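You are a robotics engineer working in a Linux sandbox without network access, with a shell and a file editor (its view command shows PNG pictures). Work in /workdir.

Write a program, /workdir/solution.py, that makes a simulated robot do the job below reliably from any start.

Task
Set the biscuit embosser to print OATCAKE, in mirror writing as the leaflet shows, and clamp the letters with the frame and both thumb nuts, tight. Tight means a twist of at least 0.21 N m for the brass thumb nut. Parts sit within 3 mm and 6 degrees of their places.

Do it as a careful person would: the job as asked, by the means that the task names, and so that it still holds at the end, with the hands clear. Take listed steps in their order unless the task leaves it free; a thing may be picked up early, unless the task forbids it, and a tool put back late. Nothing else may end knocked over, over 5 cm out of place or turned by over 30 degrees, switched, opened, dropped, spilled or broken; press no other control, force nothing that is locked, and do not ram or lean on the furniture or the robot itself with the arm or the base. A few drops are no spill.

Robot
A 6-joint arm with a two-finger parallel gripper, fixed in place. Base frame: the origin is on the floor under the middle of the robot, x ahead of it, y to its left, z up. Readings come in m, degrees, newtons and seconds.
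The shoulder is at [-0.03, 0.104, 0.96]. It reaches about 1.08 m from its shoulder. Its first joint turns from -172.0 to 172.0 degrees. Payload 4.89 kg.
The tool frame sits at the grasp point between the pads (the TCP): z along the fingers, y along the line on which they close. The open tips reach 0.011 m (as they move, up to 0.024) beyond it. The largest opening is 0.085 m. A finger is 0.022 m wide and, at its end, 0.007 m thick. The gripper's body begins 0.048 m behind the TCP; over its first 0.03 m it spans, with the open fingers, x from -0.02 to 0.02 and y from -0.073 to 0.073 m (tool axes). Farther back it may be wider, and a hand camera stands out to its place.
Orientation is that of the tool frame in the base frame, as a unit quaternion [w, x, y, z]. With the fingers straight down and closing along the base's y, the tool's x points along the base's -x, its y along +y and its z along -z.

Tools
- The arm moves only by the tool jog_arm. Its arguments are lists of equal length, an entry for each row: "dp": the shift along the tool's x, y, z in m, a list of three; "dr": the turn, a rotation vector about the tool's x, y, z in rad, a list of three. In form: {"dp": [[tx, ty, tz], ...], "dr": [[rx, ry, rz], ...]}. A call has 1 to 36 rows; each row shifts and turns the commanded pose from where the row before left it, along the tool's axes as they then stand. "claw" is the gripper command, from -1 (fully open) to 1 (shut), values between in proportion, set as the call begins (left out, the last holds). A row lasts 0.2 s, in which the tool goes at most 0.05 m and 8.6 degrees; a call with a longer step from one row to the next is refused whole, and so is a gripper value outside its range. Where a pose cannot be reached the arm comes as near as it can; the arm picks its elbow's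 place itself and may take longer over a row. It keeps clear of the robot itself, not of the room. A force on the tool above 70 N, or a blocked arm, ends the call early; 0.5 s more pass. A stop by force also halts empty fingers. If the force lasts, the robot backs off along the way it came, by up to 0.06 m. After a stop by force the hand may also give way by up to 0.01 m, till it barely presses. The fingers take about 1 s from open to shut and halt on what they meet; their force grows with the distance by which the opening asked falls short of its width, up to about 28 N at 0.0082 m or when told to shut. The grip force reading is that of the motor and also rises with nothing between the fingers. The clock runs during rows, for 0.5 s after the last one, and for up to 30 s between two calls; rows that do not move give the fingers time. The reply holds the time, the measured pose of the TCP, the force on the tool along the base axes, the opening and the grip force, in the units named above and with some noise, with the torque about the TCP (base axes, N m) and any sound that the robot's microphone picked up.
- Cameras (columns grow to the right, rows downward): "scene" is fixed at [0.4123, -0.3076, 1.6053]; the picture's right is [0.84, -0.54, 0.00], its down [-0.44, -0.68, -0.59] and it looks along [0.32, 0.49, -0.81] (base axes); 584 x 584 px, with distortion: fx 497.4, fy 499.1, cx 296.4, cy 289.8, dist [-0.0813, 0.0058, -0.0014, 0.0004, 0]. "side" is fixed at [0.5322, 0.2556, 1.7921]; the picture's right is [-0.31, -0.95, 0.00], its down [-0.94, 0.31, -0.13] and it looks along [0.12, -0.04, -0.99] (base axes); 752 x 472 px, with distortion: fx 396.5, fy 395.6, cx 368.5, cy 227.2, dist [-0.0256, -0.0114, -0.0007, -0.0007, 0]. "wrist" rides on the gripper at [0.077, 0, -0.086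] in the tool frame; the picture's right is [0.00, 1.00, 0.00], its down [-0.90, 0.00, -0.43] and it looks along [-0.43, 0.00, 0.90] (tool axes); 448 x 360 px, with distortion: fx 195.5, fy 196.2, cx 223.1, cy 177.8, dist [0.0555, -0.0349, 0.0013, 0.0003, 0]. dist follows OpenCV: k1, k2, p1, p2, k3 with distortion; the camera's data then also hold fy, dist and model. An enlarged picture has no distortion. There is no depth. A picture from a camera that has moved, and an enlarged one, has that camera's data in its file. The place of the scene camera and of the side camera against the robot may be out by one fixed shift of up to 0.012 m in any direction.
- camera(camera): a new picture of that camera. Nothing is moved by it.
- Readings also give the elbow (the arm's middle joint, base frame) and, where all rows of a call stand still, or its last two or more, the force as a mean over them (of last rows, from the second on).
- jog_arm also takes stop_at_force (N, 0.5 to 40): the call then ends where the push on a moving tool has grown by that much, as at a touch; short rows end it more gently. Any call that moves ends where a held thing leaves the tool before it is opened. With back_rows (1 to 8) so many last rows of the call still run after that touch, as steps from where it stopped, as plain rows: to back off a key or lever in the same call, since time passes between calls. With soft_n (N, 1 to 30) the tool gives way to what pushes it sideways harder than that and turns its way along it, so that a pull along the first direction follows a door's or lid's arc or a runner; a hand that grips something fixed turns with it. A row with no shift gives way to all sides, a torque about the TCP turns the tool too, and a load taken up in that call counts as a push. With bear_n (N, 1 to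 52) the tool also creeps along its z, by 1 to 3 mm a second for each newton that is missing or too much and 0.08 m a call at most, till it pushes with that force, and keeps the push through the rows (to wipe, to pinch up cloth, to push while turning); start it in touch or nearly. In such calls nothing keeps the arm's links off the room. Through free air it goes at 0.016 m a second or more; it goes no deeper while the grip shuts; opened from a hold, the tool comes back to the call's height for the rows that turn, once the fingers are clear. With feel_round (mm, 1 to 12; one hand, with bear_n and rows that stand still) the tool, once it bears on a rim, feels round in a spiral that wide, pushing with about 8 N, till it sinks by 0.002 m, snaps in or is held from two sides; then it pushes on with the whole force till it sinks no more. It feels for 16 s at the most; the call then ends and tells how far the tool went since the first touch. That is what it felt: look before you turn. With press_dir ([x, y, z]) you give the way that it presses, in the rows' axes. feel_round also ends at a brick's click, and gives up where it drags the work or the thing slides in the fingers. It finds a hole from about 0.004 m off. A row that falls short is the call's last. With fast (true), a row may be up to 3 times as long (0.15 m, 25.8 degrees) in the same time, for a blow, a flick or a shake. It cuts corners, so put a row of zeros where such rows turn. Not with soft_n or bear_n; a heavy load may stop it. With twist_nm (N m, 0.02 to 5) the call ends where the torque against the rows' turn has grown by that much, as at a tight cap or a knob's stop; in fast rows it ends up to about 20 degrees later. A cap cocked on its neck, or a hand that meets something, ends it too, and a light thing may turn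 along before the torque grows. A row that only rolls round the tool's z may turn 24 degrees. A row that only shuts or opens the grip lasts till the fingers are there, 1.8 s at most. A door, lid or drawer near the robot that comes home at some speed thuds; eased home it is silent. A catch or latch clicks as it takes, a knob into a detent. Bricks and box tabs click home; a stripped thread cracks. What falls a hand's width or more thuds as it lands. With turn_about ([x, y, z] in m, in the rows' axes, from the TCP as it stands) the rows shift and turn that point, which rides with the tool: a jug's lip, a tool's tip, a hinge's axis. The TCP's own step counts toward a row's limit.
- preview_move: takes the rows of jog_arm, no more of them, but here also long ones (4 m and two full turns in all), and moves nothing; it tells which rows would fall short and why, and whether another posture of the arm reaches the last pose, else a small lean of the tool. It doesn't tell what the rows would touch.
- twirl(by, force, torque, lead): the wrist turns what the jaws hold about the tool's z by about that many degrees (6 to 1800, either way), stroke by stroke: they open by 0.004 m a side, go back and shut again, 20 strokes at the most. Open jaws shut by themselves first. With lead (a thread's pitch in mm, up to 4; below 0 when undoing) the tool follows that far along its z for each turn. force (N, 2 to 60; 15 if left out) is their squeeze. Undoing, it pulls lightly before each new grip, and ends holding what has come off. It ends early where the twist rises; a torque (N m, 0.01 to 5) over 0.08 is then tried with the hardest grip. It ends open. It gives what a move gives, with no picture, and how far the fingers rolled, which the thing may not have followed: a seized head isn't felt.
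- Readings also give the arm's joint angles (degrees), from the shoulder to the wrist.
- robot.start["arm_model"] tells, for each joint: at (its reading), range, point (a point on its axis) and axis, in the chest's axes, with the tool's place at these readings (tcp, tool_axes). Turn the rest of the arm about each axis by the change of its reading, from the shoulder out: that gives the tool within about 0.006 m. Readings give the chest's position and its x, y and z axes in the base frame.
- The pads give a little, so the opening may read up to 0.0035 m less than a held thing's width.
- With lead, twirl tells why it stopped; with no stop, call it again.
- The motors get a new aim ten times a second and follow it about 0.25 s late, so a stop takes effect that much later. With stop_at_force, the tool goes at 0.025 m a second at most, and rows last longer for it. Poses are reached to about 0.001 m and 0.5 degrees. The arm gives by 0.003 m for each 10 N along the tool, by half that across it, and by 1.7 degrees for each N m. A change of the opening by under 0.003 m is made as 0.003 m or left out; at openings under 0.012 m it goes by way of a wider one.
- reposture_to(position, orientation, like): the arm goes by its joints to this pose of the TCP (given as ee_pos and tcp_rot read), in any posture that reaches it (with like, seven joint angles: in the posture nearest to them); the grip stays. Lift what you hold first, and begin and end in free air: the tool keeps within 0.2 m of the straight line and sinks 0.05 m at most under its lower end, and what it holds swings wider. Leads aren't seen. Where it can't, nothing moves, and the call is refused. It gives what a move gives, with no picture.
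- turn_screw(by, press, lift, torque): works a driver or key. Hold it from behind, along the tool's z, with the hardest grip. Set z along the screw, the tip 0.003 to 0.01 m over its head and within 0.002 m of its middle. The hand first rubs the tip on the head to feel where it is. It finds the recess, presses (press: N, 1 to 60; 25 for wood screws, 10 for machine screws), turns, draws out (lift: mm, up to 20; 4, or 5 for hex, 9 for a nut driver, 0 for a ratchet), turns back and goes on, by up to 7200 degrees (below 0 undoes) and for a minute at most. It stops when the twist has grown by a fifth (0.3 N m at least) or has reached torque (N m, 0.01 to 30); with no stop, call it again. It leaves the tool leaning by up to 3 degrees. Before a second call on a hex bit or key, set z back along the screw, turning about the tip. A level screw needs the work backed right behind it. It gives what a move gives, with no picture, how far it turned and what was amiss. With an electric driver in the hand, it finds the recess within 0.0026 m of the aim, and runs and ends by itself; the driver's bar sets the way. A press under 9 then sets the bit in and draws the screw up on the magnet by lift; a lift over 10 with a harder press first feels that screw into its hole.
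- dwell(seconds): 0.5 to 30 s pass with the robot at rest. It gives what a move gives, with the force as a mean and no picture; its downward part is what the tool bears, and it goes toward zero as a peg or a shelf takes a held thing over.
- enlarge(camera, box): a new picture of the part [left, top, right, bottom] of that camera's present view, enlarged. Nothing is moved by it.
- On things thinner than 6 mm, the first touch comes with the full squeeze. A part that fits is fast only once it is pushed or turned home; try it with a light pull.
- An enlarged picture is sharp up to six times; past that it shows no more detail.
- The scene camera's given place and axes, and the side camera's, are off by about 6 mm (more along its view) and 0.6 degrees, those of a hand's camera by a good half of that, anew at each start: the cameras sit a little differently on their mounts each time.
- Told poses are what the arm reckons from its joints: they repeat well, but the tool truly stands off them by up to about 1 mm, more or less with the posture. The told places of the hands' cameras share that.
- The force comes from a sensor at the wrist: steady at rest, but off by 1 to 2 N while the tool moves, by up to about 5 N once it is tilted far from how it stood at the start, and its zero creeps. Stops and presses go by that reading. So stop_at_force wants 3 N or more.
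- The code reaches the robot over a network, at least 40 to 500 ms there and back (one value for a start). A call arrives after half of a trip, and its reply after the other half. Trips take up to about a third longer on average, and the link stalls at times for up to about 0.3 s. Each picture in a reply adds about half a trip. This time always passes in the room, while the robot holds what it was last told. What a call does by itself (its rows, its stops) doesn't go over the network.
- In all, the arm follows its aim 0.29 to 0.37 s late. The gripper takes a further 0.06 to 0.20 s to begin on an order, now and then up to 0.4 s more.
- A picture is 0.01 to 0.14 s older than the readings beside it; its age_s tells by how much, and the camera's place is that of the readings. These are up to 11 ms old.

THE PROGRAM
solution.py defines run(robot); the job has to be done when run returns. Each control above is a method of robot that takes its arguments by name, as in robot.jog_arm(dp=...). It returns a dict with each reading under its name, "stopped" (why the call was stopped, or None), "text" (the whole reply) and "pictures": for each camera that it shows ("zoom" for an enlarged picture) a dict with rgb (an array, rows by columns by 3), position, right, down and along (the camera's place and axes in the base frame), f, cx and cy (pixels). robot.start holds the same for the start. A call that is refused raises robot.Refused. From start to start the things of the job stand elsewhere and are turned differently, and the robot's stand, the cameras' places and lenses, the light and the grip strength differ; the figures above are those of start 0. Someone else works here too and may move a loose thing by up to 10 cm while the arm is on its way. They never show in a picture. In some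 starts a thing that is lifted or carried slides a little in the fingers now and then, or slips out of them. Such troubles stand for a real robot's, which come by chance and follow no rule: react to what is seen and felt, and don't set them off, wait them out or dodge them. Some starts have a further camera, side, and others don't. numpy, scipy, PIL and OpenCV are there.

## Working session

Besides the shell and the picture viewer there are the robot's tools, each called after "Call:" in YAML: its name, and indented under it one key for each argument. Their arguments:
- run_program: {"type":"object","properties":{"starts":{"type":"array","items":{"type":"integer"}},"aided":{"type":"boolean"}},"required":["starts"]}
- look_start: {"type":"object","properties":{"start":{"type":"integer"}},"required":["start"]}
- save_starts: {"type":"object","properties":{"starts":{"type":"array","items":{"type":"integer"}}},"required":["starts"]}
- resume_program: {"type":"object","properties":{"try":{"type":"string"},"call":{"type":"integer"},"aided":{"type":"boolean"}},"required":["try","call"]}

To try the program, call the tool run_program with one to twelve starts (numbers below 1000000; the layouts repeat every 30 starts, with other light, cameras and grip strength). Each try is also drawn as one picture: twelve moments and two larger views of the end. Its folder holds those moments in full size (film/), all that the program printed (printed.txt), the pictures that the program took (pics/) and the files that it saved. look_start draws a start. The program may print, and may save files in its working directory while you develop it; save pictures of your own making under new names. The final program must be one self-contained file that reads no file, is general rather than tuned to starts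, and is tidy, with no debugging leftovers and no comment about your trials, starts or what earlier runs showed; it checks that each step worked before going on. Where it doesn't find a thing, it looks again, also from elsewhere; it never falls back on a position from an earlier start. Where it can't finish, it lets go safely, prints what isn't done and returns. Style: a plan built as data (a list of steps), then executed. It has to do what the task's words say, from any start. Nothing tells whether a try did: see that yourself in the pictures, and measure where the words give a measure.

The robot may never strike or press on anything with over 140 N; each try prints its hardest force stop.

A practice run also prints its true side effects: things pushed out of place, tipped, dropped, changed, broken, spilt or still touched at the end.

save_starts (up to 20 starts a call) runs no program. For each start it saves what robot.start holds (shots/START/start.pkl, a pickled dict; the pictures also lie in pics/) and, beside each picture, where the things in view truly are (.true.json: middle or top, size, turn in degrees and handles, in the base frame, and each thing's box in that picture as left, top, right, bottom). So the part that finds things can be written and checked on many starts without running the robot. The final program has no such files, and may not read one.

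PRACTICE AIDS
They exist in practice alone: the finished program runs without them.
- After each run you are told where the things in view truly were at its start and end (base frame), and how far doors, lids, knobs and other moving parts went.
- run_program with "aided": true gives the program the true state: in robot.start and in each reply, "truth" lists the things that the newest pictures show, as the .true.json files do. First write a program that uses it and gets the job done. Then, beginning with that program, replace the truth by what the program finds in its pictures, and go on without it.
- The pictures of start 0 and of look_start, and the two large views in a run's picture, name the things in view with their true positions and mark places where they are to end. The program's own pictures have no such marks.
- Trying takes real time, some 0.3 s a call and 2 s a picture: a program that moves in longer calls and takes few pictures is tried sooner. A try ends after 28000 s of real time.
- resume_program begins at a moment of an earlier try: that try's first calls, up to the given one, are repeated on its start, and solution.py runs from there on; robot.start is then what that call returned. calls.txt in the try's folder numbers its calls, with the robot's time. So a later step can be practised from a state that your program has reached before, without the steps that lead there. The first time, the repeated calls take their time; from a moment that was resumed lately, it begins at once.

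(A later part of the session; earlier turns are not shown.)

```bash
cd /workdir && cat src/p3_arm.py src/p4_find.py src/p5_bench.py
```

```text
# ---------------------------------------------------------------- the arm

FINGERS_DOWN = np.diag([-1.0, 1.0, -1.0, 1.0])
STILL = np.eye(4)
WIDEST = 0.085
SIGHT = 12 * DEG    # from the tool's axis to the middle of the camera's free view


def tool_pose(reply):
    pose = shift(reply["ee_pos"])
    pose[:3, :3] = Rotation.from_quat(np.roll(reply["tcp_rot"], -1)).as_matrix()
    return pose


class Linkage:
    """The arm's geometry: a turret, two links in an upright plane and an offset wrist."""

    def __init__(self, start):
        model = start["arm_model"]
        points, side = np.array(model["point"]) + start["chest position"], np.array(model["axis"][1])
        self.shoulder = points[0]
        self.links = [np.linalg.norm(np.cross(points[i] - points[j], side)) for i, j in ((3, 1), (4, 3))]
        self.offset = (points[5] - points[0]) @ side
        self.knuckle = (points[5] - points[6]) @ model["axis"][5]
        self.hand = (points[6] - points[5]) @ model["axis"][6] + np.linalg.norm(
            np.add(model["tcp"], start["chest position"]) - points[6])
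        self.roll_limit = (model["range"][6][1] - 6) * DEG

    def solve(self, pose):
        """The turret's angle, the last joint's angle, the reach to spare and the wrist's three centres."""
        last = apply(pose, -self.hand * Z)
        out = last - self.shoulder
        turret = np.arctan2(out[1], out[0]) - np.arcsin(self.offset / max(np.hypot(*out[:2]), self.offset))
        side = heading(turret + np.pi / 2)
        axis = unit(np.cross(side, pose[:3, 2]))
        middle = last + self.knuckle * axis
        first = middle - self.offset * side
        roll = np.arctan2(np.cross(axis, pose[:3, 0]) @ pose[:3, 2], axis @ pose[:3, 0])
        return turret, roll, sum(self.links) - np.linalg.norm(first - self.shoulder), np.array([first, middle, last])

    def reaches(self, pose, spare=0.006, roll_spare=0.0):
        _, roll, left, _ = self.solve(pose)
        return left > spare and abs(roll) < self.roll_limit - roll_spare

    def outward(self, point):
        return unit((point - self.shoulder) * (1, 1, 0))

    def split(self, pose):
        """A tool orientation as a lean (rotation vector) and a yaw that the last joint can unwind to."""
        lean = np.cross(-Z, pose[:3, 2])
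        lean = unit(lean) * np.arctan2(np.linalg.norm(lean), -pose[2, 2])
        yaw = yaw_of(turn(-lean) @ pose @ FINGERS_DOWN)
        turret, roll, _, _ = self.solve(pose)
        return lean, yaw + 2 * np.pi * np.round((turret - roll - yaw) / (2 * np.pi))

    def swing(self, start, end, share):
        """A pose on the way from start to end that keeps within the last joint's range."""
        (lean_a, yaw_a), (lean_b, yaw_b) = self.split(start), self.split(end)
        return (shift(start[:3, 3] + share * (end[:3, 3] - start[:3, 3])) @ turn(lean_a + share * (lean_b - lean_a))
                @ turn(Z * (yaw_a + share * (yaw_b - yaw_a))) @ FINGERS_DOWN)


class Arm:
    """Turns poses into rows of jog_arm and takes the wrist camera's pictures."""

    def __init__(self, robot):
        self.robot, self.linkage, self.lens = robot, Linkage(robot.start), Lens()
        self.read(robot.start)
        self.aim = self.pose
        picture = robot.start["pictures"]["wrist"]
        self.camera = inverse(self.pose) @ camera_pose(picture)
        self.f, self.centre = picture["f"], np.array([picture["cx"], picture["cy"]])
        self.picture_size = np.array(picture["rgb"].shape[1::-1])

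    def read(self, reply):
        self.pose, self.opening, self.grip_force = tool_pose(reply), reply["gripper_width"], reply["gripper_force"]
        self.force, self.torque = np.array(reply["wrist_force"]), np.array(reply["ft_torque"])
        return reply

    def rows(self, steps, **options):
        """Runs rows given as relative poses; returns why they ended early, if they did."""
        for first in range(0, len(steps), 36):
            dp, dr = np.hsplit(np.array([twist_of(step) for step in steps[first:first + 36]]), 2)
            reply = self.read(self.robot.jog_arm(dp=dp.tolist(), dr=dr.tolist(), **options))
            if reply["stopped"] or "bear_n" in options:
                self.aim = self.pose
                return reply["stopped"]
            for row in zip(dp, dr):
                self.aim = self.aim @ shift(row[0]) @ turn(row[1])
        return None

    def move(self, *poses, stride=0.04, rest=False, **options):
        """Goes through the poses in straight lines.  After a rest, in free air, the next move starts afresh."""
        way = [self.aim]
        for pose in poses:
            start = way[-1]
            distance, angle = gap(start, pose)
            count = int(max(distance / stride, angle / (8 * DEG))) + 1
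            way += [between(start, pose, (i + 1) / count) for i in range(count)]
        stopped = self.rows([inverse(a) @ b for a, b in zip(way, way[1:])] + [STILL] * 2 * rest, **options)
        if rest and not stopped:
            self.aim = self.pose
        return stopped

    def settle(self, pose):
        """Goes to a pose in free air and corrects what the arm's play leaves over."""
        for _ in range(3):
            self.move(pose, rest=True)
            distance, angle = gap(self.pose, pose)
            if distance < 0.35 * MM and angle < 0.2 * DEG:
                return

    def roll(self, angle, pace, **options):
        """Gives the fingers time for their order, then rolls about the tool's axis by pace for each row."""
        count = int(abs(angle) / pace) + 1
        return self.rows([STILL] + [turn(Z * angle / count)] * count, **options)

    def set_opening(self, opening):
        self.rows([STILL], claw=claw_for(opening))

    def look(self, points=None):
        """An enlarged picture of the points, or else of all that the wrist camera sees."""
        low, size = np.zeros(2), self.picture_size
        if points is not None:
            local = apply(inverse(self.pose @ self.camera @ self.lens.mount), points)
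            pixels = np.clip(self.centre + self.f * local[:, :2] / np.maximum(local[:, 2:], 0.01), 0, size)
            span = size * np.clip((np.ptp(pixels, axis=0) / size).max(), 1 / 6, 1)
            low, size = np.clip((pixels.min(0) + pixels.max(0) - span) / 2, 0, size - span), span
        edges = [int(round(edge)) for edge in (*low, *(low + size))]
        picture = self.robot.enlarge(camera="wrist", box=edges)["pictures"]["zoom"]
        # The picture's own place may be out by a shift; the TCP's is the one that the fingers go by.
        told = camera_pose(picture)
        told[:3, 3] = self.pose[:3, 3] - told[:3, :3] @ inverse(self.camera)[:3, 3]
        return View(picture, told, self.lens, (hand_shape(round(self.opening / MM)), self.pose))

    def viewpoint(self, point, ray, distance, yaw):
        """The tool pose from which the camera sees the point along the ray, clear of the fingers."""
        tool = turn(Z * yaw) @ FINGERS_DOWN
        sight = tool[:3, :3] @ [-np.sin(SIGHT), 0, np.cos(SIGHT)]
        tool = turn(unit(np.cross(sight, ray)) * np.arccos(np.clip(sight @ ray, -1, 1))) @ tool
        return shift(point - distance * ray - (tool @ self.camera)[:3, 3]) @ tool


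def claw_for(opening):
    return float(np.clip(1 - 2 * opening / WIDEST, -1, 1))


# ---------------------------------------------------------------- finding things

MAP_CELL = 2 * MM


def patches(mask, least, bridge=0):
    """The pixels (column, row) of each patch of the mask, largest first; small gaps are bridged."""
    grown = cv2.dilate(mask.astype(np.uint8), np.ones((2 * bridge + 1,) * 2, np.uint8))
    labels = cv2.connectedComponents(grown)[1] * mask
    sizes = np.bincount(labels.ravel())[1:]
    return [np.argwhere(labels == i + 1)[:, ::-1] for i in np.argsort(-sizes) if sizes[i] >= least]


def oblong(points):
    """Pose, length and width of the least rectangle round level points; its x points to the right."""
    middle, sides, angle = cv2.minAreaRect(np.float32(points[:, :2] / MM))
    yaw = angle * DEG + (np.pi / 2 if sides[1] > sides[0] else 0)
    return level_pose([middle[0] * MM, middle[1] * MM, points[0, 2]], yaw % np.pi - np.pi), max(sides), min(sides)


def find_board(view):
    """The board's known size tells its height."""
    for pixels in patches(view.mask(BLUE), 1500):
        if not view.inside(pixels, 2).all():
            continue
        _, length, width = oblong(view.on_level(pixels, view.origin[2] - 1))
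        if abs(width / length * BOARD[0] / BOARD[1] - 1) < 0.15:
            guess = oblong(view.on_level(pixels, view.origin[2] - 2 * BOARD[0] / length))[0]
            pose, score = fit(SHAPES["board"], guess, [view], play=LEVEL, reaches=(12, 6, 3))
            if score > 0.4:
                return pose
    return None


def top_view(views, masks, board, height):
    """A map of the masks at a height over the board, and each of its cells in the board's frame."""
    steps = np.arange(-260, 260) * MAP_CELL
    cells = np.stack([*np.meshgrid(steps, steps), np.full((len(steps),) * 2, height)], -1)
    pixels = [view.project(apply(board, cells)) for view in views]
    seen = sum(view.inside(where) for view, where in zip(views, pixels))
    return sum(sample(mask, where) for mask, where in zip(masks, pixels)) / np.maximum(seen, 1), cells


def find_frame(views, board, height=REST_HEIGHT):
    """A level guess at the frame's pose, if it lies about this high (mm) over the board."""
    green, cells = top_view(views, [view.mask(GREEN) for view in views], board, (height + FRAME_THICKNESS) * MM)
    near = (abs(cells[..., 0]) < (BOARD[0] + 60) * MM) & (cells[..., 1] < BOARD[1] * MM)
    for patch in patches((green > 0.4) & near, 500, 3):
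        guess, length, width = oblong(apply(board, cells[patch[:, 1], patch[:, 0]]))
        if abs(length - 256) < 30 and width < 80:
            return guess @ shift(-Z * FRAME_THICKNESS * MM)
    return None


def find_bed(views, board):
    """The bed is where a bar of its size covers most of what is neither board nor frame."""
    other, cells = top_view(views, [~(view.mask(BLUE) | view.mask(GREEN)) for view in views], board, 0.018)
    other[(abs(cells[..., :2]) > (np.array(BOARD[:2]) - 5) * MM).any(-1)] = 0
    best, found = 0.5, None
    for angle in np.arange(-90, 90, 1.5) * DEG:
        points = apply(turn(Z * angle), cells)
        cover = sample(other, (points - cells[0, 0])[..., :2] / MAP_CELL)
        merit = 2 * cv2.blur(cover, (130, 30)) - 1.25 * cv2.blur(cover, (140, 42))
        if merit.max() > best:
            best, found = merit.max(), board @ level_pose(points.reshape(-1, 3)[merit.argmax()] * (1, 1, 0), angle)
    return found


# A nut's flats may stand at any angle, and the bed's many parallel edges are easily taken for one another.
FIRST_TRIES = {"nut": [turn(Z * angle * DEG) for angle in (0, 10, 20)],
               "bed": [shift(np.array(by) * MM) for by in (0 * X, -3 * X, 3 * X, -2 * Y, 2 * Y)]}


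def fit_thing(kind, guess, views, others, play, reaches=(3, 1.5, 0.8, 0.5)):
    """As fit(), but the best of a few tries where one could mislead; the first has the benefit of the doubt."""
    results = [fit(SHAPES[kind], guess @ step, views, others, play, reaches)
               for step in FIRST_TRIES.get(kind, [np.eye(4)])]
    return max(results, key=lambda result: result[1] + 0.05 * (result is results[0]))


def orientations(tilts, spins):
    """Rotations whose z axes spread evenly over the tilts, each spun about its z (all in degrees)."""
    poses = [turn(heading(side) * tilt * DEG) for tilt in tilts
             for side in np.linspace(0, 2 * np.pi, max(1, round(22 * np.sin(tilt * DEG))), endpoint=False)]
    return np.array([pose @ turn(Z * spin * DEG) for pose in poses for spin in spins])


def into_outlines(corners, rotations, sightings, ground=None):
    """Shifts each rotation of the corners so that their hull fills the sighted patches (view, pixels).

    Returns the poses and their misfits.  With a ground, the origins lie on that level.
    """
    normals, offsets = [], []
    for (view, pixels), angle in product(sightings, np.arange(12) * np.pi / 6):
        way = heading(angle)[:2]
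        extreme = pixels[(pixels @ way).argmax()] + 0.5 * way
        normals.append(unit(np.cross(*view.rays([extreme + (-way[1], way[0]), extreme]))))
        offsets.append(normals[-1] @ view.origin)
    normals = np.array(normals)
    room = offsets - (normals @ rotations[:, :3, :3] @ corners.T).max(2)
    poses = rotations.copy()
    if ground is None:
        poses[:, :3, 3] = room @ np.linalg.pinv(normals).T
    else:
        poses[:, :2, 3] = (room - ground * normals[:, 2]) @ np.linalg.pinv(normals[:, :2]).T
        poses[:, 2, 3] = ground
    return poses, np.abs(room - poses[:, :3, 3] @ normals.T).mean(1)


def likeness(letter, poses, sightings):
    """For each pose, how well the letter's strokes agree with the red in the views."""
    face = np.array(list(product(np.linspace(-9, 9, 13), np.linspace(-12, 12, 17), [29.5]))) * MM
    ink = (SHAPES[letter].distance(face) < 0.3 * MM).astype(float)
    points = face @ np.swapaxes(poses[:, :3, :3], 1, 2) + poses[:, None, :3, 3]
    total = 0
    for view, _ in sightings:
        red = sample(view.mask(RED), view.project(points))
        facing = np.sum(unit(view.origin - poses[:, :3, 3]) * poses[:, :3, 2], 1) > 0.15
        total += facing * (red @ (ink - ink.mean())) / (red.std(1) + 0.05) / (ink.std() * len(ink))
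    return total / len(sightings)


def guesses_for(colour, sightings, ground):
    """The likeliest (kind, pose) for patches of a colour: level on the ground, or else in any pose."""
    tilts = [0] if ground is not None else range(0, 181, 15)
    if colour == RED:
        rotations = orientations([tilt for tilt in tilts if tilt < 130], range(0, 360, 10))
        sightings, ranked = sorted(sightings, key=lambda sighting: -len(sighting[1]))[:2], []
        for letter in GLYPHS:
            poses = into_outlines(SHAPES[letter].corners[16:], rotations, sightings, ground)[0]
            merit = likeness(letter, poses, sightings)
            ranked += [(merit[i], letter, poses[i]) for i in np.argsort(-merit)[:1 if len(tilts) == 1 else 3]]
        return [entry[1:] for entry in sorted(ranked, key=lambda entry: -entry[0])[:3 if len(tilts) == 1 else 8]]
    kind, spins = ("nut", [0]) if colour == BRASS else ("blank", range(0, 180, 15))
    subsets = [sightings] if len(sightings) < 3 else list(combinations(sightings, len(sightings) - 1))
    guesses = []
    for band in [tilts] if len(tilts) == 1 else (tilts[:2], tilts[2:-2], tilts[-2:]):
        tries = [into_outlines(SHAPES[kind].corners, orientations(band, spins), subset, ground) for subset in subsets]
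        poses, misfits = map(np.concatenate, zip(*tries))
        guesses += [(kind, pose) for pose in poses[np.argsort(misfits)[:4]]]
    if kind == "nut" and ground is not None:
        guesses.append((kind, guesses[0][1] @ upside_down(NUT_HEIGHT)))
    return guesses


def identify(colour, sightings, views, others, ground=None, hints=()):
    """The thing that best explains the sighted patches, and its score."""
    def merit(result):
        kind, pose, score = result
        return score + (likeness(kind, pose[None], sightings)[0] if colour == RED else 0)

    play = FREE if ground is None else SLIDING
    guesses = guesses_for(colour, sightings, ground) + [(hint.kind, hint.pose) for hint in hints]
    kind, pose, score = max(((kind, *fit_thing(kind, guess, views, others, play)) for kind, guess in guesses),
                            key=merit)
    return Thing(kind, pose), score


# ---------------------------------------------------------------- the bench and what is in the way

CRUISE = 0.060        # above the board, clear of the studs and the nuts on them
FRAME_SWAY = 0.018    # more for the frame, whose ends may dip
FRAME_SEAT = shift(Z * (POCKET_FLOOR + FOOT_HEIGHT) * MM)


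def pocket_seat(place):
    """The seat of the word's letter at that place; the word runs from right to left."""
    return shift(np.array([((len(WORD) - 1) / 2 - place) * POCKET_PITCH, 0, POCKET_FLOOR]) * MM)


def nut_seat(side):
    return FRAME_SEAT @ shift(np.array([side * STUD_X, 0, FRAME_THICKNESS]) * MM)


def is_upright(thing):
    return tilt_of(thing.pose) < 0.1 * DEG


def spins_of(kind):
    """The turns about its z that leave a part looking the same."""
    return [turn(Z * angle * DEG) for angle in range(0, 360, {"nut": 15, "frame": 180, "O": 180}.get(kind, 360))]


def separation(a, b, enough=0.02):
    """The distance between two bodies (shape, pose), as far as it is under enough."""
    least = enough
    for (shape, pose), (other, other_pose) in ((a, b), (b, a)):
        points = apply(inverse(other_pose) @ pose, shape.edge_points)
        points = points[((points > other.corners.min(0) - enough) & (points < other.corners.max(0) + enough)).all(1)]
        if len(points):
            least = min(least, other.distance(points).min())
    return least


def farthest_move(shape, a, b):
    """How far, along any axis, a corner of the shape moves between two poses."""
    return np.abs(apply(a - b, shape.corners)).max()


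def lowest(bodies):
    return min(apply(pose, shape.corners)[:, 2].min() for shape, pose in bodies)


def square(point, half):
    return point + np.array(list(product((-half, half), (-half, half), [0])))


class Bench:
    """The board, the things on and round it, and the room that they leave."""

    def __init__(self, board, linkage):
        self.board, self.linkage, self.things = Thing("board", board), linkage, []

    @property
    def level(self):
        return self.board.pose[2, 3]

    @property
    def fixtures(self):
        """The leaflet leans back from the board's far edge."""
        board = self.board.pose
        leaflet = board @ shift(Y * BOARD[1] * MM) @ turn(-X * 37 * DEG)
        return [self.board, Thing("table", board), Thing("rests", board), Thing("leaflet", leaflet)]

    @property
    def frame_place(self):
        """The frame's pose on its rests."""
        return self.board.pose @ shift(np.array([0, REST_Y, REST_HEIGHT]) * MM)

    @property
    def bed(self):
        return self.one("bed")

    def one(self, kind):
        return next((thing for thing in self.things if thing.kind == kind), None)

    def fitted(self, kinds=PARTS):
        return [thing for thing in self.things if thing.seat is not None and thing.kind in kinds]

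    def loose_parts(self):
        return [thing for thing in self.things if thing.seat is None and thing.kind in PARTS + ["blank"]]

    def at_seat(self, kind, seat):
        return next((thing for thing in self.fitted([kind]) if np.hypot(*(thing.seat - seat)[:2, 3]) < 0.01), None)

    def adopt(self, thing):
        """Counts a part as fitted if it lies on a seat of its own, or is a nut on a stud."""
        pose = inverse(self.bed.pose) @ thing.pose
        if thing.kind == "nut":
            seat = nut_seat(np.sign(pose[0, 3]))
            aside, rise = np.hypot(*(pose - seat)[:2, 3]), pose[2, 3] - seat[2, 3]
            if aside < 5 * MM and -4 * MM < rise < STUD_TOP * MM - seat[2, 3] and tilt_of(pose) < 15 * DEG:
                thing.seat = shift(Z * rise) @ seat
            return
        seats = [pocket_seat(place) for place, letter in enumerate(WORD) if letter == thing.kind]
        for seat, spin in product([FRAME_SEAT] if thing.kind == "frame" else seats, spins_of(thing.kind)):
            if farthest_move(thing.shape, pose, seat @ spin) < 3.5 * MM:
                thing.seat = seat @ spin

    def assembly(self):
        """The bed with the letters and the frame that are fitted on it as one shape, and the bodies round it."""
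        parts, prisms = self.fitted([*WORD, "frame"]), list(self.bed.shape.prisms)
        for part in parts:
            turned, offset = part.seat[:2, :2].T, part.seat[:3, 3] / MM
            prisms += [(outline @ turned + offset[:2], low + offset[2], high + offset[2], colour)
                       for outline, low, high, colour in part.shape.prisms]
        return Shape(prisms, 2.0, 0.5), self.bodies(self.bed, *parts)

    def missing(self):
        """The kinds of things that the job needs and that have not been found; a blank may be any letter."""
        found = Counter(thing.kind for thing in self.things)
        lacking = list((Counter(PARTS + ["bed"]) - found).elements())
        letters = [kind for kind in lacking if kind in GLYPHS]
        return [kind for kind in lacking if kind not in GLYPHS] + letters[found["blank"]:]

    def bodies(self, *left_out):
        return [thing.body for thing in self.things if thing not in left_out]

    def put_bed(self, pose):
        self.bed.pose = pose
        for thing in self.fitted():
            thing.pose = pose @ thing.seat

    def inset(self, points):
        """How far inside the board's edge the points lie."""
        return (np.multiply(BOARD[:2], MM) - abs(apply(inverse(self.board.pose), points)[..., :2])).min(-1)

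    def ground_at(self, point):
        return self.level - (BOARD[2] * MM if self.inset(point) < 0 else 0)

    def in_work_area(self, point):
        """On the table round the board, but not on the leaflet with its printed parts."""
        x, y, _ = apply(inverse(self.board.pose), point) / MM
        return abs(x) < BOARD[0] + 110 and -BOARD[1] - 170 < y < BOARD[1] + (0 if abs(x) < 240 else 100)

    def room(self, body, *left_out):
        """The body's distance from the nearest thing or fixture."""
        middle = apply(body[1], body[0].middle)
        return min((separation(body, other.body) for other in self.things + self.fixtures if other not in left_out
                    and np.linalg.norm(other.middle - middle) < body[0].radius + other.shape.radius + 0.02),
                   default=0.02)

    def hand_room(self, tool, opening, *left_out):
        """As room(), for the hand; nothing where the arm cannot reach or its wrist would be in the way."""
        if not self.linkage.reaches(tool):
            return -1.0
        wrist = self.linkage.solve(tool)[3]
        if wrist[:, 2].min() < self.level + 0.10 or any(
                other.shape.distance(apply(inverse(other.pose), wrist)).min() < 0.085 for other in self.fixtures):
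            return -1.0
        return self.room((hand_shape(round(opening / MM)), tool), *left_out)

    def free_spots(self, thing, kept_clear=()):
        """Places on the board within easy reach and with room all round, the nearest to the thing first."""
        spots = apply(self.board.pose, list(product(np.arange(-0.36, 0.37, 0.02), np.arange(-0.14, 0.15, 0.02), [0])))
        spots = spots[np.linalg.norm((spots - self.linkage.shoulder)[:, :2], axis=1) < sum(self.linkage.links) + 0.03]
        for shape, pose in [*self.bodies(thing), *kept_clear, (SHAPES["rests"], self.board.pose)]:
            spots = spots[shape.distance(apply(inverse(pose), spots + 0.01 * Z)) > 0.045]
        return spots[np.argsort(np.linalg.norm(spots - thing.middle, axis=1))]
```

```bash
cd /workdir && cat src/p6_eyes.py
```

```text
# ---------------------------------------------------------------- getting about and looking

# Where the camera looks for the board, in the base frame: the point, the slant and the distance.
LOOKOUTS = [((0.80, 0.15, 0.75), 24, 0.62), ((0.75, -0.2, 0.75), 20, 0.7), ((0.65, 0.45, 0.75), 20, 0.7),
            ((0.55, 0.1, 0.75), 8, 0.75)]
# Views of one spot: the bearing from straight out and the slant in degrees, and the distance.
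ROUND = [(-135, 42, 0.2), (-45, 42, 0.2), (45, 42, 0.2), (135, 42, 0.2)]
CALIBRATION = [(0, 5, 0.28), (-100, 28, 0.17), (0, 52, 0.18), (0, -8, 0.17), (100, 28, 0.17)]


class Scout:
    """Moves the arm about above the bench and keeps the bench up to date."""

    def __init__(self, robot):
        self.arm = Arm(robot)
        self.linkage = self.arm.linkage
        self.bench = None
        self.held, self.hold = None, None    # the thing in the fingers and its pose in the tool frame

    def load(self, tool):
        """The bodies that move with the tool."""
        hand = [(hand_shape(round(self.arm.opening / MM)), tool)]
        return hand + ([(self.held.shape, tool @ self.hold)] if self.held else [])

    def lifted(self, tool):
        if self.bench is None:
            return tool
        sway = FRAME_SWAY if self.held and self.held.kind == "frame" else 0
        return shift(Z * max(0, self.bench.level + CRUISE + sway - lowest(self.load(tool)))) @ tool

    def passable(self, tool):
        if self.bench is None:
            return self.linkage.reaches(tool)
        return self.bench.hand_room(tool, self.arm.opening, self.held) > 4 * MM

    def route(self, goal):
        """Poses that lead up, across and down to the goal; they bow towards the robot where they must."""
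        start = self.arm.aim
        turned = np.abs(np.subtract(self.linkage.split(start)[1], self.linkage.split(goal)[1]))
        count = int(max(gap(start, goal)[0] / 0.038, max(gap(start, goal)[1], turned) / (7.4 * DEG))) + 1
        inward = -self.linkage.outward((start[:3, 3] + goal[:3, 3]) / 2)
        for bow in (0, 0.03, 0.07, 0.15):
            way = [self.lifted(shift(bow * np.sin(np.pi * share) * (inward + 0.4 * Z))
                               @ self.linkage.swing(start, goal, share)) for share in np.linspace(0, 1, count + 1)]
            if all(self.passable(pose) for pose in way[1:-1]):
                return [pose for pose, before in zip(way + [goal], [start] + way) if sum(gap(pose, before)) > 1e-4]
        raise Trouble("there is no free way for the arm")

    def travel(self, goal, opening=None):
        grip = {} if opening is None else {"claw": claw_for(opening)}
        stopped = self.arm.move(*self.route(goal), stride=0.048, rest=True, **grip)
        if stopped:
            raise Trouble(f"the arm was stopped on its way ({stopped})")
        if self.held:
            self.held.pose = self.arm.pose @ self.hold

    def view_of(self, point, half, bearing, slant, distance, yaw=None):
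        """Pictures a square round the point from about that bearing and slant, or from nearer the robot."""
        outward = self.linkage.outward(point)
        bearing = np.arctan2(outward[1], outward[0]) + bearing * DEG
        ray = heading(bearing) * np.sin(slant * DEG) - Z * np.cos(slant * DEG)
        for lean, back in product((0, 0.15, 0.3, 0.5, 0.8, 1.2), (0, 0.03, 0.06)):
            tool = self.arm.viewpoint(point, unit(ray + lean * outward), distance + back,
                                      bearing if yaw is None else yaw)
            if self.linkage.reaches(tool, 0.02) and self.passable(tool) and np.allclose(self.lifted(tool), tool):
                self.travel(tool, None if self.held else WIDEST)
                return self.arm.look(square(point, half))
        return None

    def views_of(self, point, half, stations):
        """Pictures of the point from the stations, in the order that turns the hand least."""
        if self.linkage.solve(self.arm.aim)[1] < 0:
            stations = sorted(stations, key=lambda station: -station[0])
        views = [self.view_of(point, half, *station) for station in stations]
        return [view for view in views if view]


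# ---------------------------------------------------------------- taking stock

TILES = [(x, -0.19) for x in (0.375, 0.125, -0.125, -0.375)] + [(x, 0.05) for x in (-0.375, -0.125, 0.125, 0.375)]
SWEEPS = [(0, 5), (70, 28), (-70, 28)]    # the bearing and slant of each look over the tiles


class Surveyor(Scout):
    """Finds the things of the job."""

    def __init__(self, robot):
        super().__init__(robot)
        self.doubtful = {"blank"}    # the kinds of things for which a look from afar is not trusted

    def survey(self):
        """Looks the whole bench over, and from other sides while something is missing."""
        if self.bench is None:
            self.first_look()
        for bearing, slant in SWEEPS:
            board = self.bench.board.pose
            views = [self.view_of(apply(board, (x, y, 0.01)), 0.14, bearing, slant, 0.37, yaw_of(board) + np.pi / 2)
                     for x, y in TILES]
            self.take_stock([view for view in views if view])
            if not self.bench.missing():
                return
        raise Trouble("not found: " + ", ".join(self.bench.missing()))

    def first_look(self):
        """Finds the board, and calibrates the camera's mount on one end of the frame."""
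        lens = self.arm.lens
        for point, slant, distance in LOOKOUTS:
            view = self.view_of(np.array(point), 0.5, 0, slant, distance, 0)
            if view is None:
                continue
            lens.balance(view)
            board = find_board(view)
            guess = None if board is None else find_frame([view], board)
            if guess is None:
                continue
            self.bench = Bench(board, self.linkage)
            views = self.views_of(apply(guess, (0.095, 0, 0.006)), 0.05, CALIBRATION)
            for play in (LEVEL, FREE) if len(views) > 3 else ():
                frame, score = fit(SHAPES["frame"], guess, views, (), play, (12, 7, 4, 2, 1, 0.6), calibrate=True)
                if score > 0.8:
                    board[2, 3] = frame[2, 3] - REST_HEIGHT * MM
                    return
                lens.mount = np.eye(4)
            self.bench = None
        raise Trouble("not found: the board with the frame on it")

    def take_stock(self, views):
        bench = self.bench
        board = fit(SHAPES["board"], bench.board.pose, views, play=LEVEL, reaches=(20, 10, 5, 2))[0]
        if abs(board[2, 3] - bench.level) < 7 * MM:
            board[2, 3] = bench.level
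        bench.board.pose = board
        bench.things = [thing for thing in bench.things if thing.kind == "bed" or thing.seat is not None]
        if not bench.one("frame"):
            self.locate_frame(views)
        self.locate_bed(views)
        self.locate_parts(RED, views)
        self.locate_parts(BRASS, views)
        if any(kind in GLYPHS for kind in bench.missing()):
            self.locate_parts(WHITE, views)
        if bench.bed:
            for thing in bench.loose_parts():
                bench.adopt(thing)

    def locate_frame(self, views):
        """The frame lies on its rests, unless it has fallen or been moved."""
        bench, shape = self.bench, SHAPES["frame"]
        guesses = [find_frame(views, bench.board.pose, height) for height in (REST_HEIGHT, 25, 3, 42)]
        guesses = [guess for guess in guesses if guess is not None]
        if not guesses:
            return
        pose, score = fit(shape, guesses[0], views, bench.bodies(bench.bed), SLIDING, (8, 4, 2, 1))
        if score < 0.7 or gap(pose, bench.frame_place)[0] > 0.015 or "frame" in self.doubtful:
            pose, score = self.inspect_frame(guesses, views)
        if score > 0.4:
            bench.things.append(Thing("frame", pose))

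    def inspect_frame(self, guesses, views):
        """The frame's pose and score, from all round: it may lean on something, which does not show from above."""
        bench, shape = self.bench, SHAPES["frame"]
        views = views + self.views_of(guesses[0][:3, 3], 0.14, [(bearing, slant, 0.28) for bearing, slant, _ in ROUND])
        pose, score = max((fit(shape, guess @ turn(X * roll * DEG), views, bench.bodies(bench.bed), FREE, (10, 5, 2, 1))
                           for guess, roll in product(guesses, (0, -32, 32))), key=lambda result: result[1])
        level = min((level_pose((*pose[:2, 3], bench.level + height), yaw_of(pose))
                     for height in (0, REST_HEIGHT * MM, FRAME_SEAT[2, 3])), key=lambda level: gap(level, pose)[0])
        return level if farthest_move(shape, level, pose) < 4 * MM else pose, score

    def locate_bed(self, views):
        """The bed is where the board is hidden, or where it was, or under the frame."""
        bench = self.bench
        guesses = [find_bed(views, bench.board.pose)]
        if bench.bed:
            guesses += [bench.bed.pose, find_frame(views, bench.board.pose, FRAME_SEAT[2, 3] / MM)]
        known = yaw_of(bench.bed.pose if bench.bed else bench.board.pose)
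        guesses = [level_pose((*guess[:2, 3], bench.level), known + np.arctan(np.tan(yaw_of(guess) - known)))
                   for guess in guesses if guess is not None]
        if not guesses:
            return
        if not bench.bed:
            bench.things.append(Thing("bed", guesses[0]))
        else:
            shape, others = bench.assembly()
            near = [view for view in views if any(view.shows(guess[:3, 3]) for guess in guesses)] or views
            bench.put_bed(max((fit(shape, guess, near, others, SLIDING, (6, 3, 1.5)) for guess in guesses),
                              key=lambda result: result[1])[0])
        close = self.bed_views()
        pose, score = self.measure_bed(close + views * (not bench.fitted()))
        if score < 0.45 and not bench.fitted():
            bench.things.remove(bench.bed)
            return
        if not bench.fitted():
            pose = fit(bench.bed.shape, pose, close + views, bench.bodies(bench.bed), LEVEL, (1.5, 0.8, 0.5))[0]
            bench.board.pose[2, 3] = pose[2, 3]
        bench.put_bed(pose)
        if not bench.fitted(["frame"]):
            bench.things = [thing for thing in bench.things if thing.seat is None or self.in_place(thing, close)]

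    def measure_bed(self, views, play=SLIDING):
        """The bed's pose and score: by its own edges while a pocket is open, and then by all that it carries."""
        bench, reaches = self.bench, (2.5, 1.2, 0.6)
        if len(bench.fitted(GLYPHS)) < len(WORD):
            return fit_thing("bed", bench.bed.pose, views, bench.bodies(bench.bed), SLIDING, reaches)
        shape, others = bench.assembly()
        pose, score = fit(shape, bench.bed.pose, views, others, play, reaches)
        return level_pose((*pose[:2, 3], bench.bed.pose[2, 3]), yaw_of(pose)), score

    def bed_views(self):
        views = [self.view_of(apply(self.bench.bed.pose, (x, 0, 0.025)), 0.075, bearing, 25, 0.2)
                 for x, bearing in ((-0.06, 60), (0.06, -60))]
        return [view for view in views if view]

    def in_place(self, thing, views):
        """Whether the views show a fitted thing where it belongs."""
        pose, score = fit_thing(thing.kind, thing.pose, views, self.bench.bodies(thing), SLIDING, (2.5, 1.2, 0.6))
        distance, angle = gap(pose, thing.pose)
        return score > 0.45 and distance < 2.5 * MM and (angle < 4 * DEG or thing.kind == "nut")

    def unexplained(self, view, colour, things):
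        """Where the view shows the colour, but none of the things.  WHITE is whatever hides the board."""
        if colour != WHITE:
            clouds = [thing.corners[(thing.shape.corner_colours == colour) | (thing.kind == "lump")]
                      for thing in things]
            return view.mask(colour) & ~view.covered(clouds, 3 * MM)
        pixels = np.moveaxis(np.mgrid[:view.size[1], :view.size[0]][::-1], 0, -1)
        mask = (self.bench.inset(view.on_level(pixels, self.bench.level)) > 6 * MM) & ~view.mask(BLUE)
        mask &= ~view.covered([thing.corners for thing in things], 4 * MM)
        return cv2.morphologyEx(mask.astype(np.uint8), cv2.MORPH_OPEN, np.ones((11, 11), np.uint8)) > 0

    def locate_parts(self, colour, views):
        """Explains the patches of a colour, the largest first."""
        bench, dismissed, tried = self.bench, [], []
        height = bench.level + (0.022 if colour == RED else 0.008)
        for _ in range(2 * len(PARTS)):
            sightings = [(view, pixels, view.on_level(pixels.mean(0), height)) for view in views
                         for pixels in patches(self.unexplained(view, colour, bench.things + dismissed), 25, 2)]
            sightings = [sighting for sighting in sightings if bench.in_work_area(sighting[2])
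                         and all(np.linalg.norm(sighting[2] - point) > 5 * MM for point in tried)]
            if not sightings:
                return
            view, pixels, point = max(sightings, key=lambda s: len(s[1]) * (0.1 + s[0].inside(s[1], 3).all()))
            tried.append(point)
            thing, score = identify(colour, [(view, pixels)], [other for other in views if other.shows(point)],
                                    bench.bodies(), bench.ground_at(point))
            if score < 0.68 or thing.kind in self.doubtful or not self.stands_free(thing):
                thing = self.inspect(colour, point, thing)
            if thing:
                bench.things.append(thing)
            else:
                dismissed.append(Thing("lump", shift((*point[:2], bench.ground_at(point)))))

    def stands_free(self, thing):
        """Whether a thing is upright, and clear of the board's edge and of all that it might lean on."""
        insets = self.bench.inset(thing.corners)
        raised = shift(Z * 3 * MM) @ thing.pose
        return (is_upright(thing) and (insets.min() > 0 or insets.max() < -3 * MM)
                and self.bench.room((thing.shape, raised), thing) > 2 * MM)

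    def inspect(self, colour, point, hint):
        """Identifies the thing near the point, in whatever pose, from all round."""
        bench, sightings = self.bench, []
        views = self.views_of(point, 0.04, ROUND)
        for view in views:
            sightings += [(view, pixels) for pixels in patches(self.unexplained(view, colour, bench.things), 60, 6)
                          if np.linalg.norm(pixels.mean(0) - view.project(point)) * view.pixel_size(point) < 0.032][:1]
        if len(sightings) < 2:
            return None
        thing, score = identify(colour, sightings, views, bench.bodies(), hints=[hint])
        if score < 0.55:
            return None
        ground = bench.ground_at(thing.middle)
        if tilt_of(thing.pose) < 3 * DEG and abs(thing.pose[2, 3] - ground) < 2.5 * MM:
            upright = level_pose((*thing.pose[:2, 3], ground), yaw_of(thing.pose))
            thing.pose = fit_thing(thing.kind, upright, views, bench.bodies(), SLIDING)[0]
        return thing
```

```bash
cd /workdir && cat src/p7_hands.py
```

```text
# ---------------------------------------------------------------- grips

LEANS = [sign * lean for lean in (10, 20, 30, 38, 45, 52) for sign in (-1, 1)]
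ENDS, SIDES, ALL_ROUND = (0, 180), (90, 270), range(0, 360, 15)    # the ways in which the fingers may close
FRAME_DEPTHS = (-5, 0), (-0.5, 4), (1.2, 6)    # each with its cost
APPROACH = 0.035    # the last stretch to a grip runs along the tool's axis


@dataclass(eq=False)
class Grip:
    tool: np.ndarray    # the tool's pose in the thing's frame
    width: float
    cost: float         # counts against the grip like so many mm less room


def grip_family(closings, width, depth, leans=(0,), offsets=(0,), base=STILL, cost=0.0):
    """Grips that lean about the closing line, with the fingers' lowest corner at a depth (degrees and mm)."""
    grips = []
    for closing, lean, offset in product(closings, leans, offsets):
        tips = np.array([offset * np.sign(lean), 0, depth + 11 * abs(np.sin(lean * DEG))]) * MM
        tool = (base @ turn(Z * closing * DEG) @ shift(tips) @ turn(Y * lean * DEG) @ FINGERS_DOWN
                @ shift(-Z * tip_reach(width * MM)))
        grips.append(Grip(tool, width * MM, cost + abs(lean) / 20))
    return grips


@lru_cache(maxsize=None)
def fitting_grips(kind):
    """The grips from which a part can be fitted; the frame's are as deep as what it lies on allows."""
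    if kind == "frame":
        return [grip for depth, cost in FRAME_DEPTHS for grip in grip_family(ENDS, 52, depth, cost=cost)]
    return grip_family(ALL_ROUND, 29, 4) if kind == "nut" else grip_family(ENDS, 26, 13)


@lru_cache(maxsize=None)
def grips_for(kind):
    """All the grips by which a part can be moved."""
    grips = list(fitting_grips(kind))
    if kind == "frame":
        for (depth, cost), side in product(FRAME_DEPTHS, (-1, 1)):
            grips += grip_family(SIDES, 36, depth, (0, -15, 15), base=shift(X * side * 0.11), cost=cost + 1)
            for x in (0, -0.05, 0.05):
                grips += grip_family(ENDS, 12, depth, base=shift((x, side * 0.02, 0)), cost=cost + 1 + 10 * abs(x))
    elif kind == "nut":
        grips += grip_family(ALL_ROUND, 29, 3, LEANS, (0, -4))
        grips += grip_family(ALL_ROUND, 29, 3, LEANS, (0, -4), upside_down(NUT_HEIGHT), 1)
    else:
        grips += grip_family(ENDS, 26, 12.5, LEANS, (0, 2.5)) + grip_family(SIDES, 22, 9, [0] + LEANS, cost=0.5)
        grips += grip_family(ENDS, 36, 16, LEANS, (0, 2.5), upside_down(BLOCK_HEIGHT), 1)
    return grips


def landings(thing):
    """The orientations in which a thing may be set down, the best first; from a small tilt it rocks upright."""
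    upright = [STILL] + [turn(heading(side * DEG) * 15 * DEG) for side in range(0, 360, 90)]
    on_side = [turn(heading(side * DEG) * np.pi / 2)
               for side in (range(0, 360, 15) if thing.kind == "nut" else (90, 270))]
    return on_side if tilt_of(thing.pose) > 125 * DEG else upright


# ---------------------------------------------------------------- picking up and setting down

NUDGED = (2 * MM,) * 3 + (3 * DEG,) * 2 + (10 * DEG,)
# How a held thing may sit between the pads: as gripped, sunk, or slid any way.
# For each: the play of the fit, its first shifts along x and z (mm), and the score by which it must win.
HOLDS = [((MM, MM, 0.1 * MM, 0.1 * DEG, 0.1 * DEG), [(0, 0)], 0.0),
         ((0.15 * MM, 0.5 * MM, 10 * MM, 0.1 * DEG, 0.1 * DEG), [(0, -3), (0, -7)], 0.05),
         ((8 * MM, MM, 8 * MM, 0.1 * DEG, 15 * DEG), list(product((-5, 0, 5), (0, -5))), 0.12)]


class Handler(Surveyor):
    """Picks things up and sets them down."""

    def __init__(self, robot):
        super().__init__(robot)
        self.grip, self.taken_from = None, None
        self.used = Counter()    # how often each thing's grips were tried, so that retries differ

    def above(self, tool, opening):
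        """The tool pose from which the open hand comes down to a grip."""
        back = tool @ shift(-Z * APPROACH)
        return shift(Z * max(0, self.bench.level + CRUISE - lowest([(hand_shape(round(opening / MM)), back)]))) @ back

    def room_to_grip(self, thing, tool, width, opening):
        """The least room that the hand has on its way into a grip and out of it."""
        room = self.bench.hand_room(tool, width, thing)
        for pose in (tool, tool @ shift(-Z * APPROACH / 2), self.above(tool, opening), shift(Z * 0.075) @ tool):
            if room > 0:
                room = min(room, self.bench.hand_room(pose, opening, *([] if pose is tool else [thing])))
        return room

    def ways_to_grip(self, thing, grips):
        """The (grip, opening) pairs that the hand has room for, the best first."""
        ways = []
        for grip, spare in product(grips, (0.016, 0.009)):
            tool = thing.pose @ grip.tool
            lean = np.pi - tilt_of(tool)
            if lean < 56 * DEG:
                room = self.room_to_grip(thing, tool, grip.width, grip.width + spare)
                merit = (min(room, 4 * MM) / MM - grip.cost - lean / (40 * DEG) + 50 * spare
                         - 0.2 * abs(self.linkage.solve(tool)[1]) - 1.5 * self.used[thing.kind, grip])
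                ways += [(merit, grip, grip.width + spare)] if room > 0.6 * MM else []
        return [way[1:] for way in sorted(ways, key=lambda way: -way[0])]

    def views_along(self, thing):
        """Pictures of a thing from where the hand is: one of each end of a long thing, and one of the whole."""
        if thing.kind not in ("bed", "frame"):
            return [self.arm.look(square(thing.middle, 0.032))]
        ends = [apply(thing.pose, (x * MM, 0, thing.shape.middle[2])) for x in (-STUD_X, STUD_X)]
        return [self.arm.look(square(end, 0.04)) for end in ends] + [self.arm.look(thing.corners)]

    def confirm(self, thing):
        """Measures a thing again, as it may have been moved."""
        play = NUDGED if not is_upright(thing) else LEVEL if thing.kind == "frame" else SLIDING
        pose, score = fit_thing(thing.kind, thing.pose, self.views_along(thing), self.bench.bodies(thing), play)
        if score < 0.55:
            self.doubtful.add(thing.kind)
            raise Trouble(f"the {thing.kind} is not where it was")
        thing.pose = with_x(pose, thing.pose) if thing.kind == "nut" else pose

    def close_on(self, thing, grip, opening, squeeze=0.0):
        """Comes down from above a thing and closes on it."""
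        tool = thing.pose @ grip.tool
        self.arm.move(tool @ shift(-Z * APPROACH), rest=True)
        if self.arm.move(tool, stride=0.005, stop_at_force=6) and gap(self.arm.pose, tool)[0] > 3 * MM:
            self.arm.move(tool @ shift(-Z * APPROACH))
            raise Trouble(f"the fingers met something at the {thing.kind}")
        self.arm.set_opening(squeeze)
        if abs(self.arm.opening - grip.width) > 3.6 * MM:
            self.arm.set_opening(opening)
            self.arm.move(tool @ shift(-Z * APPROACH))
            raise Trouble(f"the fingers did not close on the {thing.kind} as they should")

    def pick(self, thing, grip, opening):
        self.travel(self.above(thing.pose @ grip.tool, opening), opening)
        self.confirm(thing)
        self.used[thing.kind, grip] += 1
        self.close_on(thing, grip, opening)
        miss = (inverse(thing.pose @ grip.tool) @ self.arm.pose)[:3, 3] * (1, 0, 1)
        self.held, self.hold, self.grip, self.taken_from = thing, inverse(grip.tool @ shift(miss)), grip, thing.pose
        if self.arm.move(shift(Z * 0.012) @ self.arm.aim, stride=0.004, stop_at_force=8) and self.still_holds():
            self.release()
            raise Trouble(f"the {thing.kind} is caught on something")
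        self.arm.move(self.lifted(self.arm.aim), stride=0.02)
        self.check_grip()
        self.used[thing.kind, grip] -= 1

    def still_holds(self):
        return self.held is not None and abs(self.arm.opening - self.grip.width) < 4 * MM

    def check_grip(self):
        if not self.still_holds():
            raise Trouble(f"the {self.held.kind} has slipped from the fingers")

    def measure_hold(self, views):
        """Finds how the held thing sits between the pads, in which it may have slid."""
        thing, believed = self.held, self.arm.pose @ self.hold
        is_nut, results = thing.kind == "nut", []
        guess = with_x(believed, self.arm.pose) if is_nut else believed
        for play, shifts, handicap in HOLDS:
            for x, z in shifts:
                pose, score = fit_thing(thing.kind, guess @ shift(np.array([x, 0, z]) * MM), views, (),
                                        (*play, 0.5 if is_nut else 0.4 * DEG), (3 if handicap else 1.8, 1.2, 0.6))
                results.append((score - handicap, pose))
            if max(score for score, _ in results) > 0.8:
                break
        score, pose = max(results, key=lambda result: result[0])
        if score < 0.4:
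            raise Trouble(f"the {thing.kind} cannot be made out in the fingers")
        thing.pose = with_x(pose, believed) if is_nut else pose
        self.hold = inverse(self.arm.pose) @ thing.pose

    def release(self):
        """Opens a little, draws back and rises."""
        opening = self.grip.width + 0.009
        self.arm.set_opening(opening)
        self.held = None
        self.arm.move(self.arm.aim @ shift(-Z * APPROACH), self.above(self.arm.aim, opening), stride=0.02, rest=True)

    def places_for(self, thing, hold, width, kept_clear=()):
        """Yields free places in which the hand can set the thing down from this hold; the frame's is its rests."""
        bench, now = self.bench, thing.pose @ inverse(hold)

        def nearest_first(poses):
            return sorted(poses, key=lambda pose: gap(pose @ inverse(hold), now)[1])

        if thing.kind == "frame":
            poses = nearest_first(bench.frame_place @ spin for spin in spins_of("frame"))
        else:
            poses = (shift(spot - Z * lowest([(thing.shape, pose)])) @ pose for landing in landings(thing)
                     if np.pi - tilt_of(landing @ inverse(hold)) < 56 * DEG
                     for spot, pose in product(bench.free_spots(thing, kept_clear)[:60:4], nearest_first(
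                         turn(Z * yaw * DEG) @ landing for yaw in range(0, 360, 30))))
        for pose in poses:
            if self.room_to_grip(thing, pose @ inverse(hold), width, width + 0.014) > 1.5 * MM:
                yield pose

    def set_down(self, pose):
        """Lowers the held thing till it touches, and lets go; tells whether that was at the pose."""
        thing, tool = self.held, pose @ inverse(self.hold)
        self.travel(self.lifted(tool))
        self.check_grip()
        if not self.arm.move(shift(Z * 0.008) @ tool, stride=0.005, stop_at_force=5):
            self.arm.move(shift(-Z * 0.006) @ tool, stride=0.0015, stop_at_force=4)
        self.check_grip()
        if self.arm.pose[2, 3] > tool[2, 3] + 0.012:
            self.arm.move(self.lifted(self.arm.aim))
            return False
        self.release()
        thing.pose = pose
        if tilt_of(pose) < 20 * DEG and thing.kind != "frame":
            thing.pose = level_pose((*pose[:2, 3], self.bench.level), yaw_of(pose))
        return True

    def restage(self, thing, kept_clear=()):
        """Sets a part down upright on a free spot; one that is upside down is laid on its side."""
        grips = [grip for grip in grips_for(thing.kind)
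                 if any(np.pi - tilt_of(landing @ grip.tool) < 56 * DEG for landing in landings(thing))]
        for grip, opening in self.ways_to_grip(thing, grips)[:40]:
            pose = next(self.places_for(thing, inverse(grip.tool), grip.width, kept_clear), None)
            if pose is not None:
                self.pick(thing, grip, opening)
                if not self.set_down(pose):
                    raise Trouble(f"the spot for the {thing.kind} was not free")
                if thing.kind != "frame":
                    self.find_again(thing)
                return
        raise Trouble(f"there is no way to take hold of the {thing.kind}")

    def find_again(self, thing):
        """Measures a part that has just been set down, as it may have rocked or rolled."""
        self.bench.things.remove(thing)
        colour, point = BRASS if thing.kind == "nut" else RED, thing.middle
        view = self.view_of(point, 0.04, 0, 8, 0.2) if is_upright(thing) else None
        pose, score = fit_thing(thing.kind, thing.pose, [view], self.bench.bodies(), SLIDING,
                                (7, 3, 1.5, 0.6)) if view else (None, 0)
        found = Thing(thing.kind, pose) if score > 0.68 else self.inspect(colour, point, thing)
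        if found is None:
            raise Trouble(f"the {thing.kind} is not where it was set down")
        self.bench.things.append(found)

    def let_go(self):
        """Frees the hand after a trouble: what it holds is set down, not dropped."""
        if self.still_holds():
            thing = self.held
            try:
                self.arm.move(self.lifted(self.arm.aim), stride=0.01)
                thing.pose = self.arm.pose @ self.hold
                places = list(islice(self.places_for(thing, self.hold, self.grip.width), 0, 40, 13))
                if any(self.set_down(pose) for pose in places + [self.taken_from]):
                    return
            except Trouble:
                pass
            if self.still_holds():
                self.arm.move(shift(-Z * (CRUISE + 0.03)) @ self.arm.aim, stride=0.004, stop_at_force=4)
                self.release()
        self.held = None
        if self.arm.opening > 0.015 and self.arm.grip_force > 10:
            self.arm.set_opening(min(self.arm.opening + 0.008, WIDEST))
        self.arm.move(self.lifted(self.arm.aim), stride=0.02)
```

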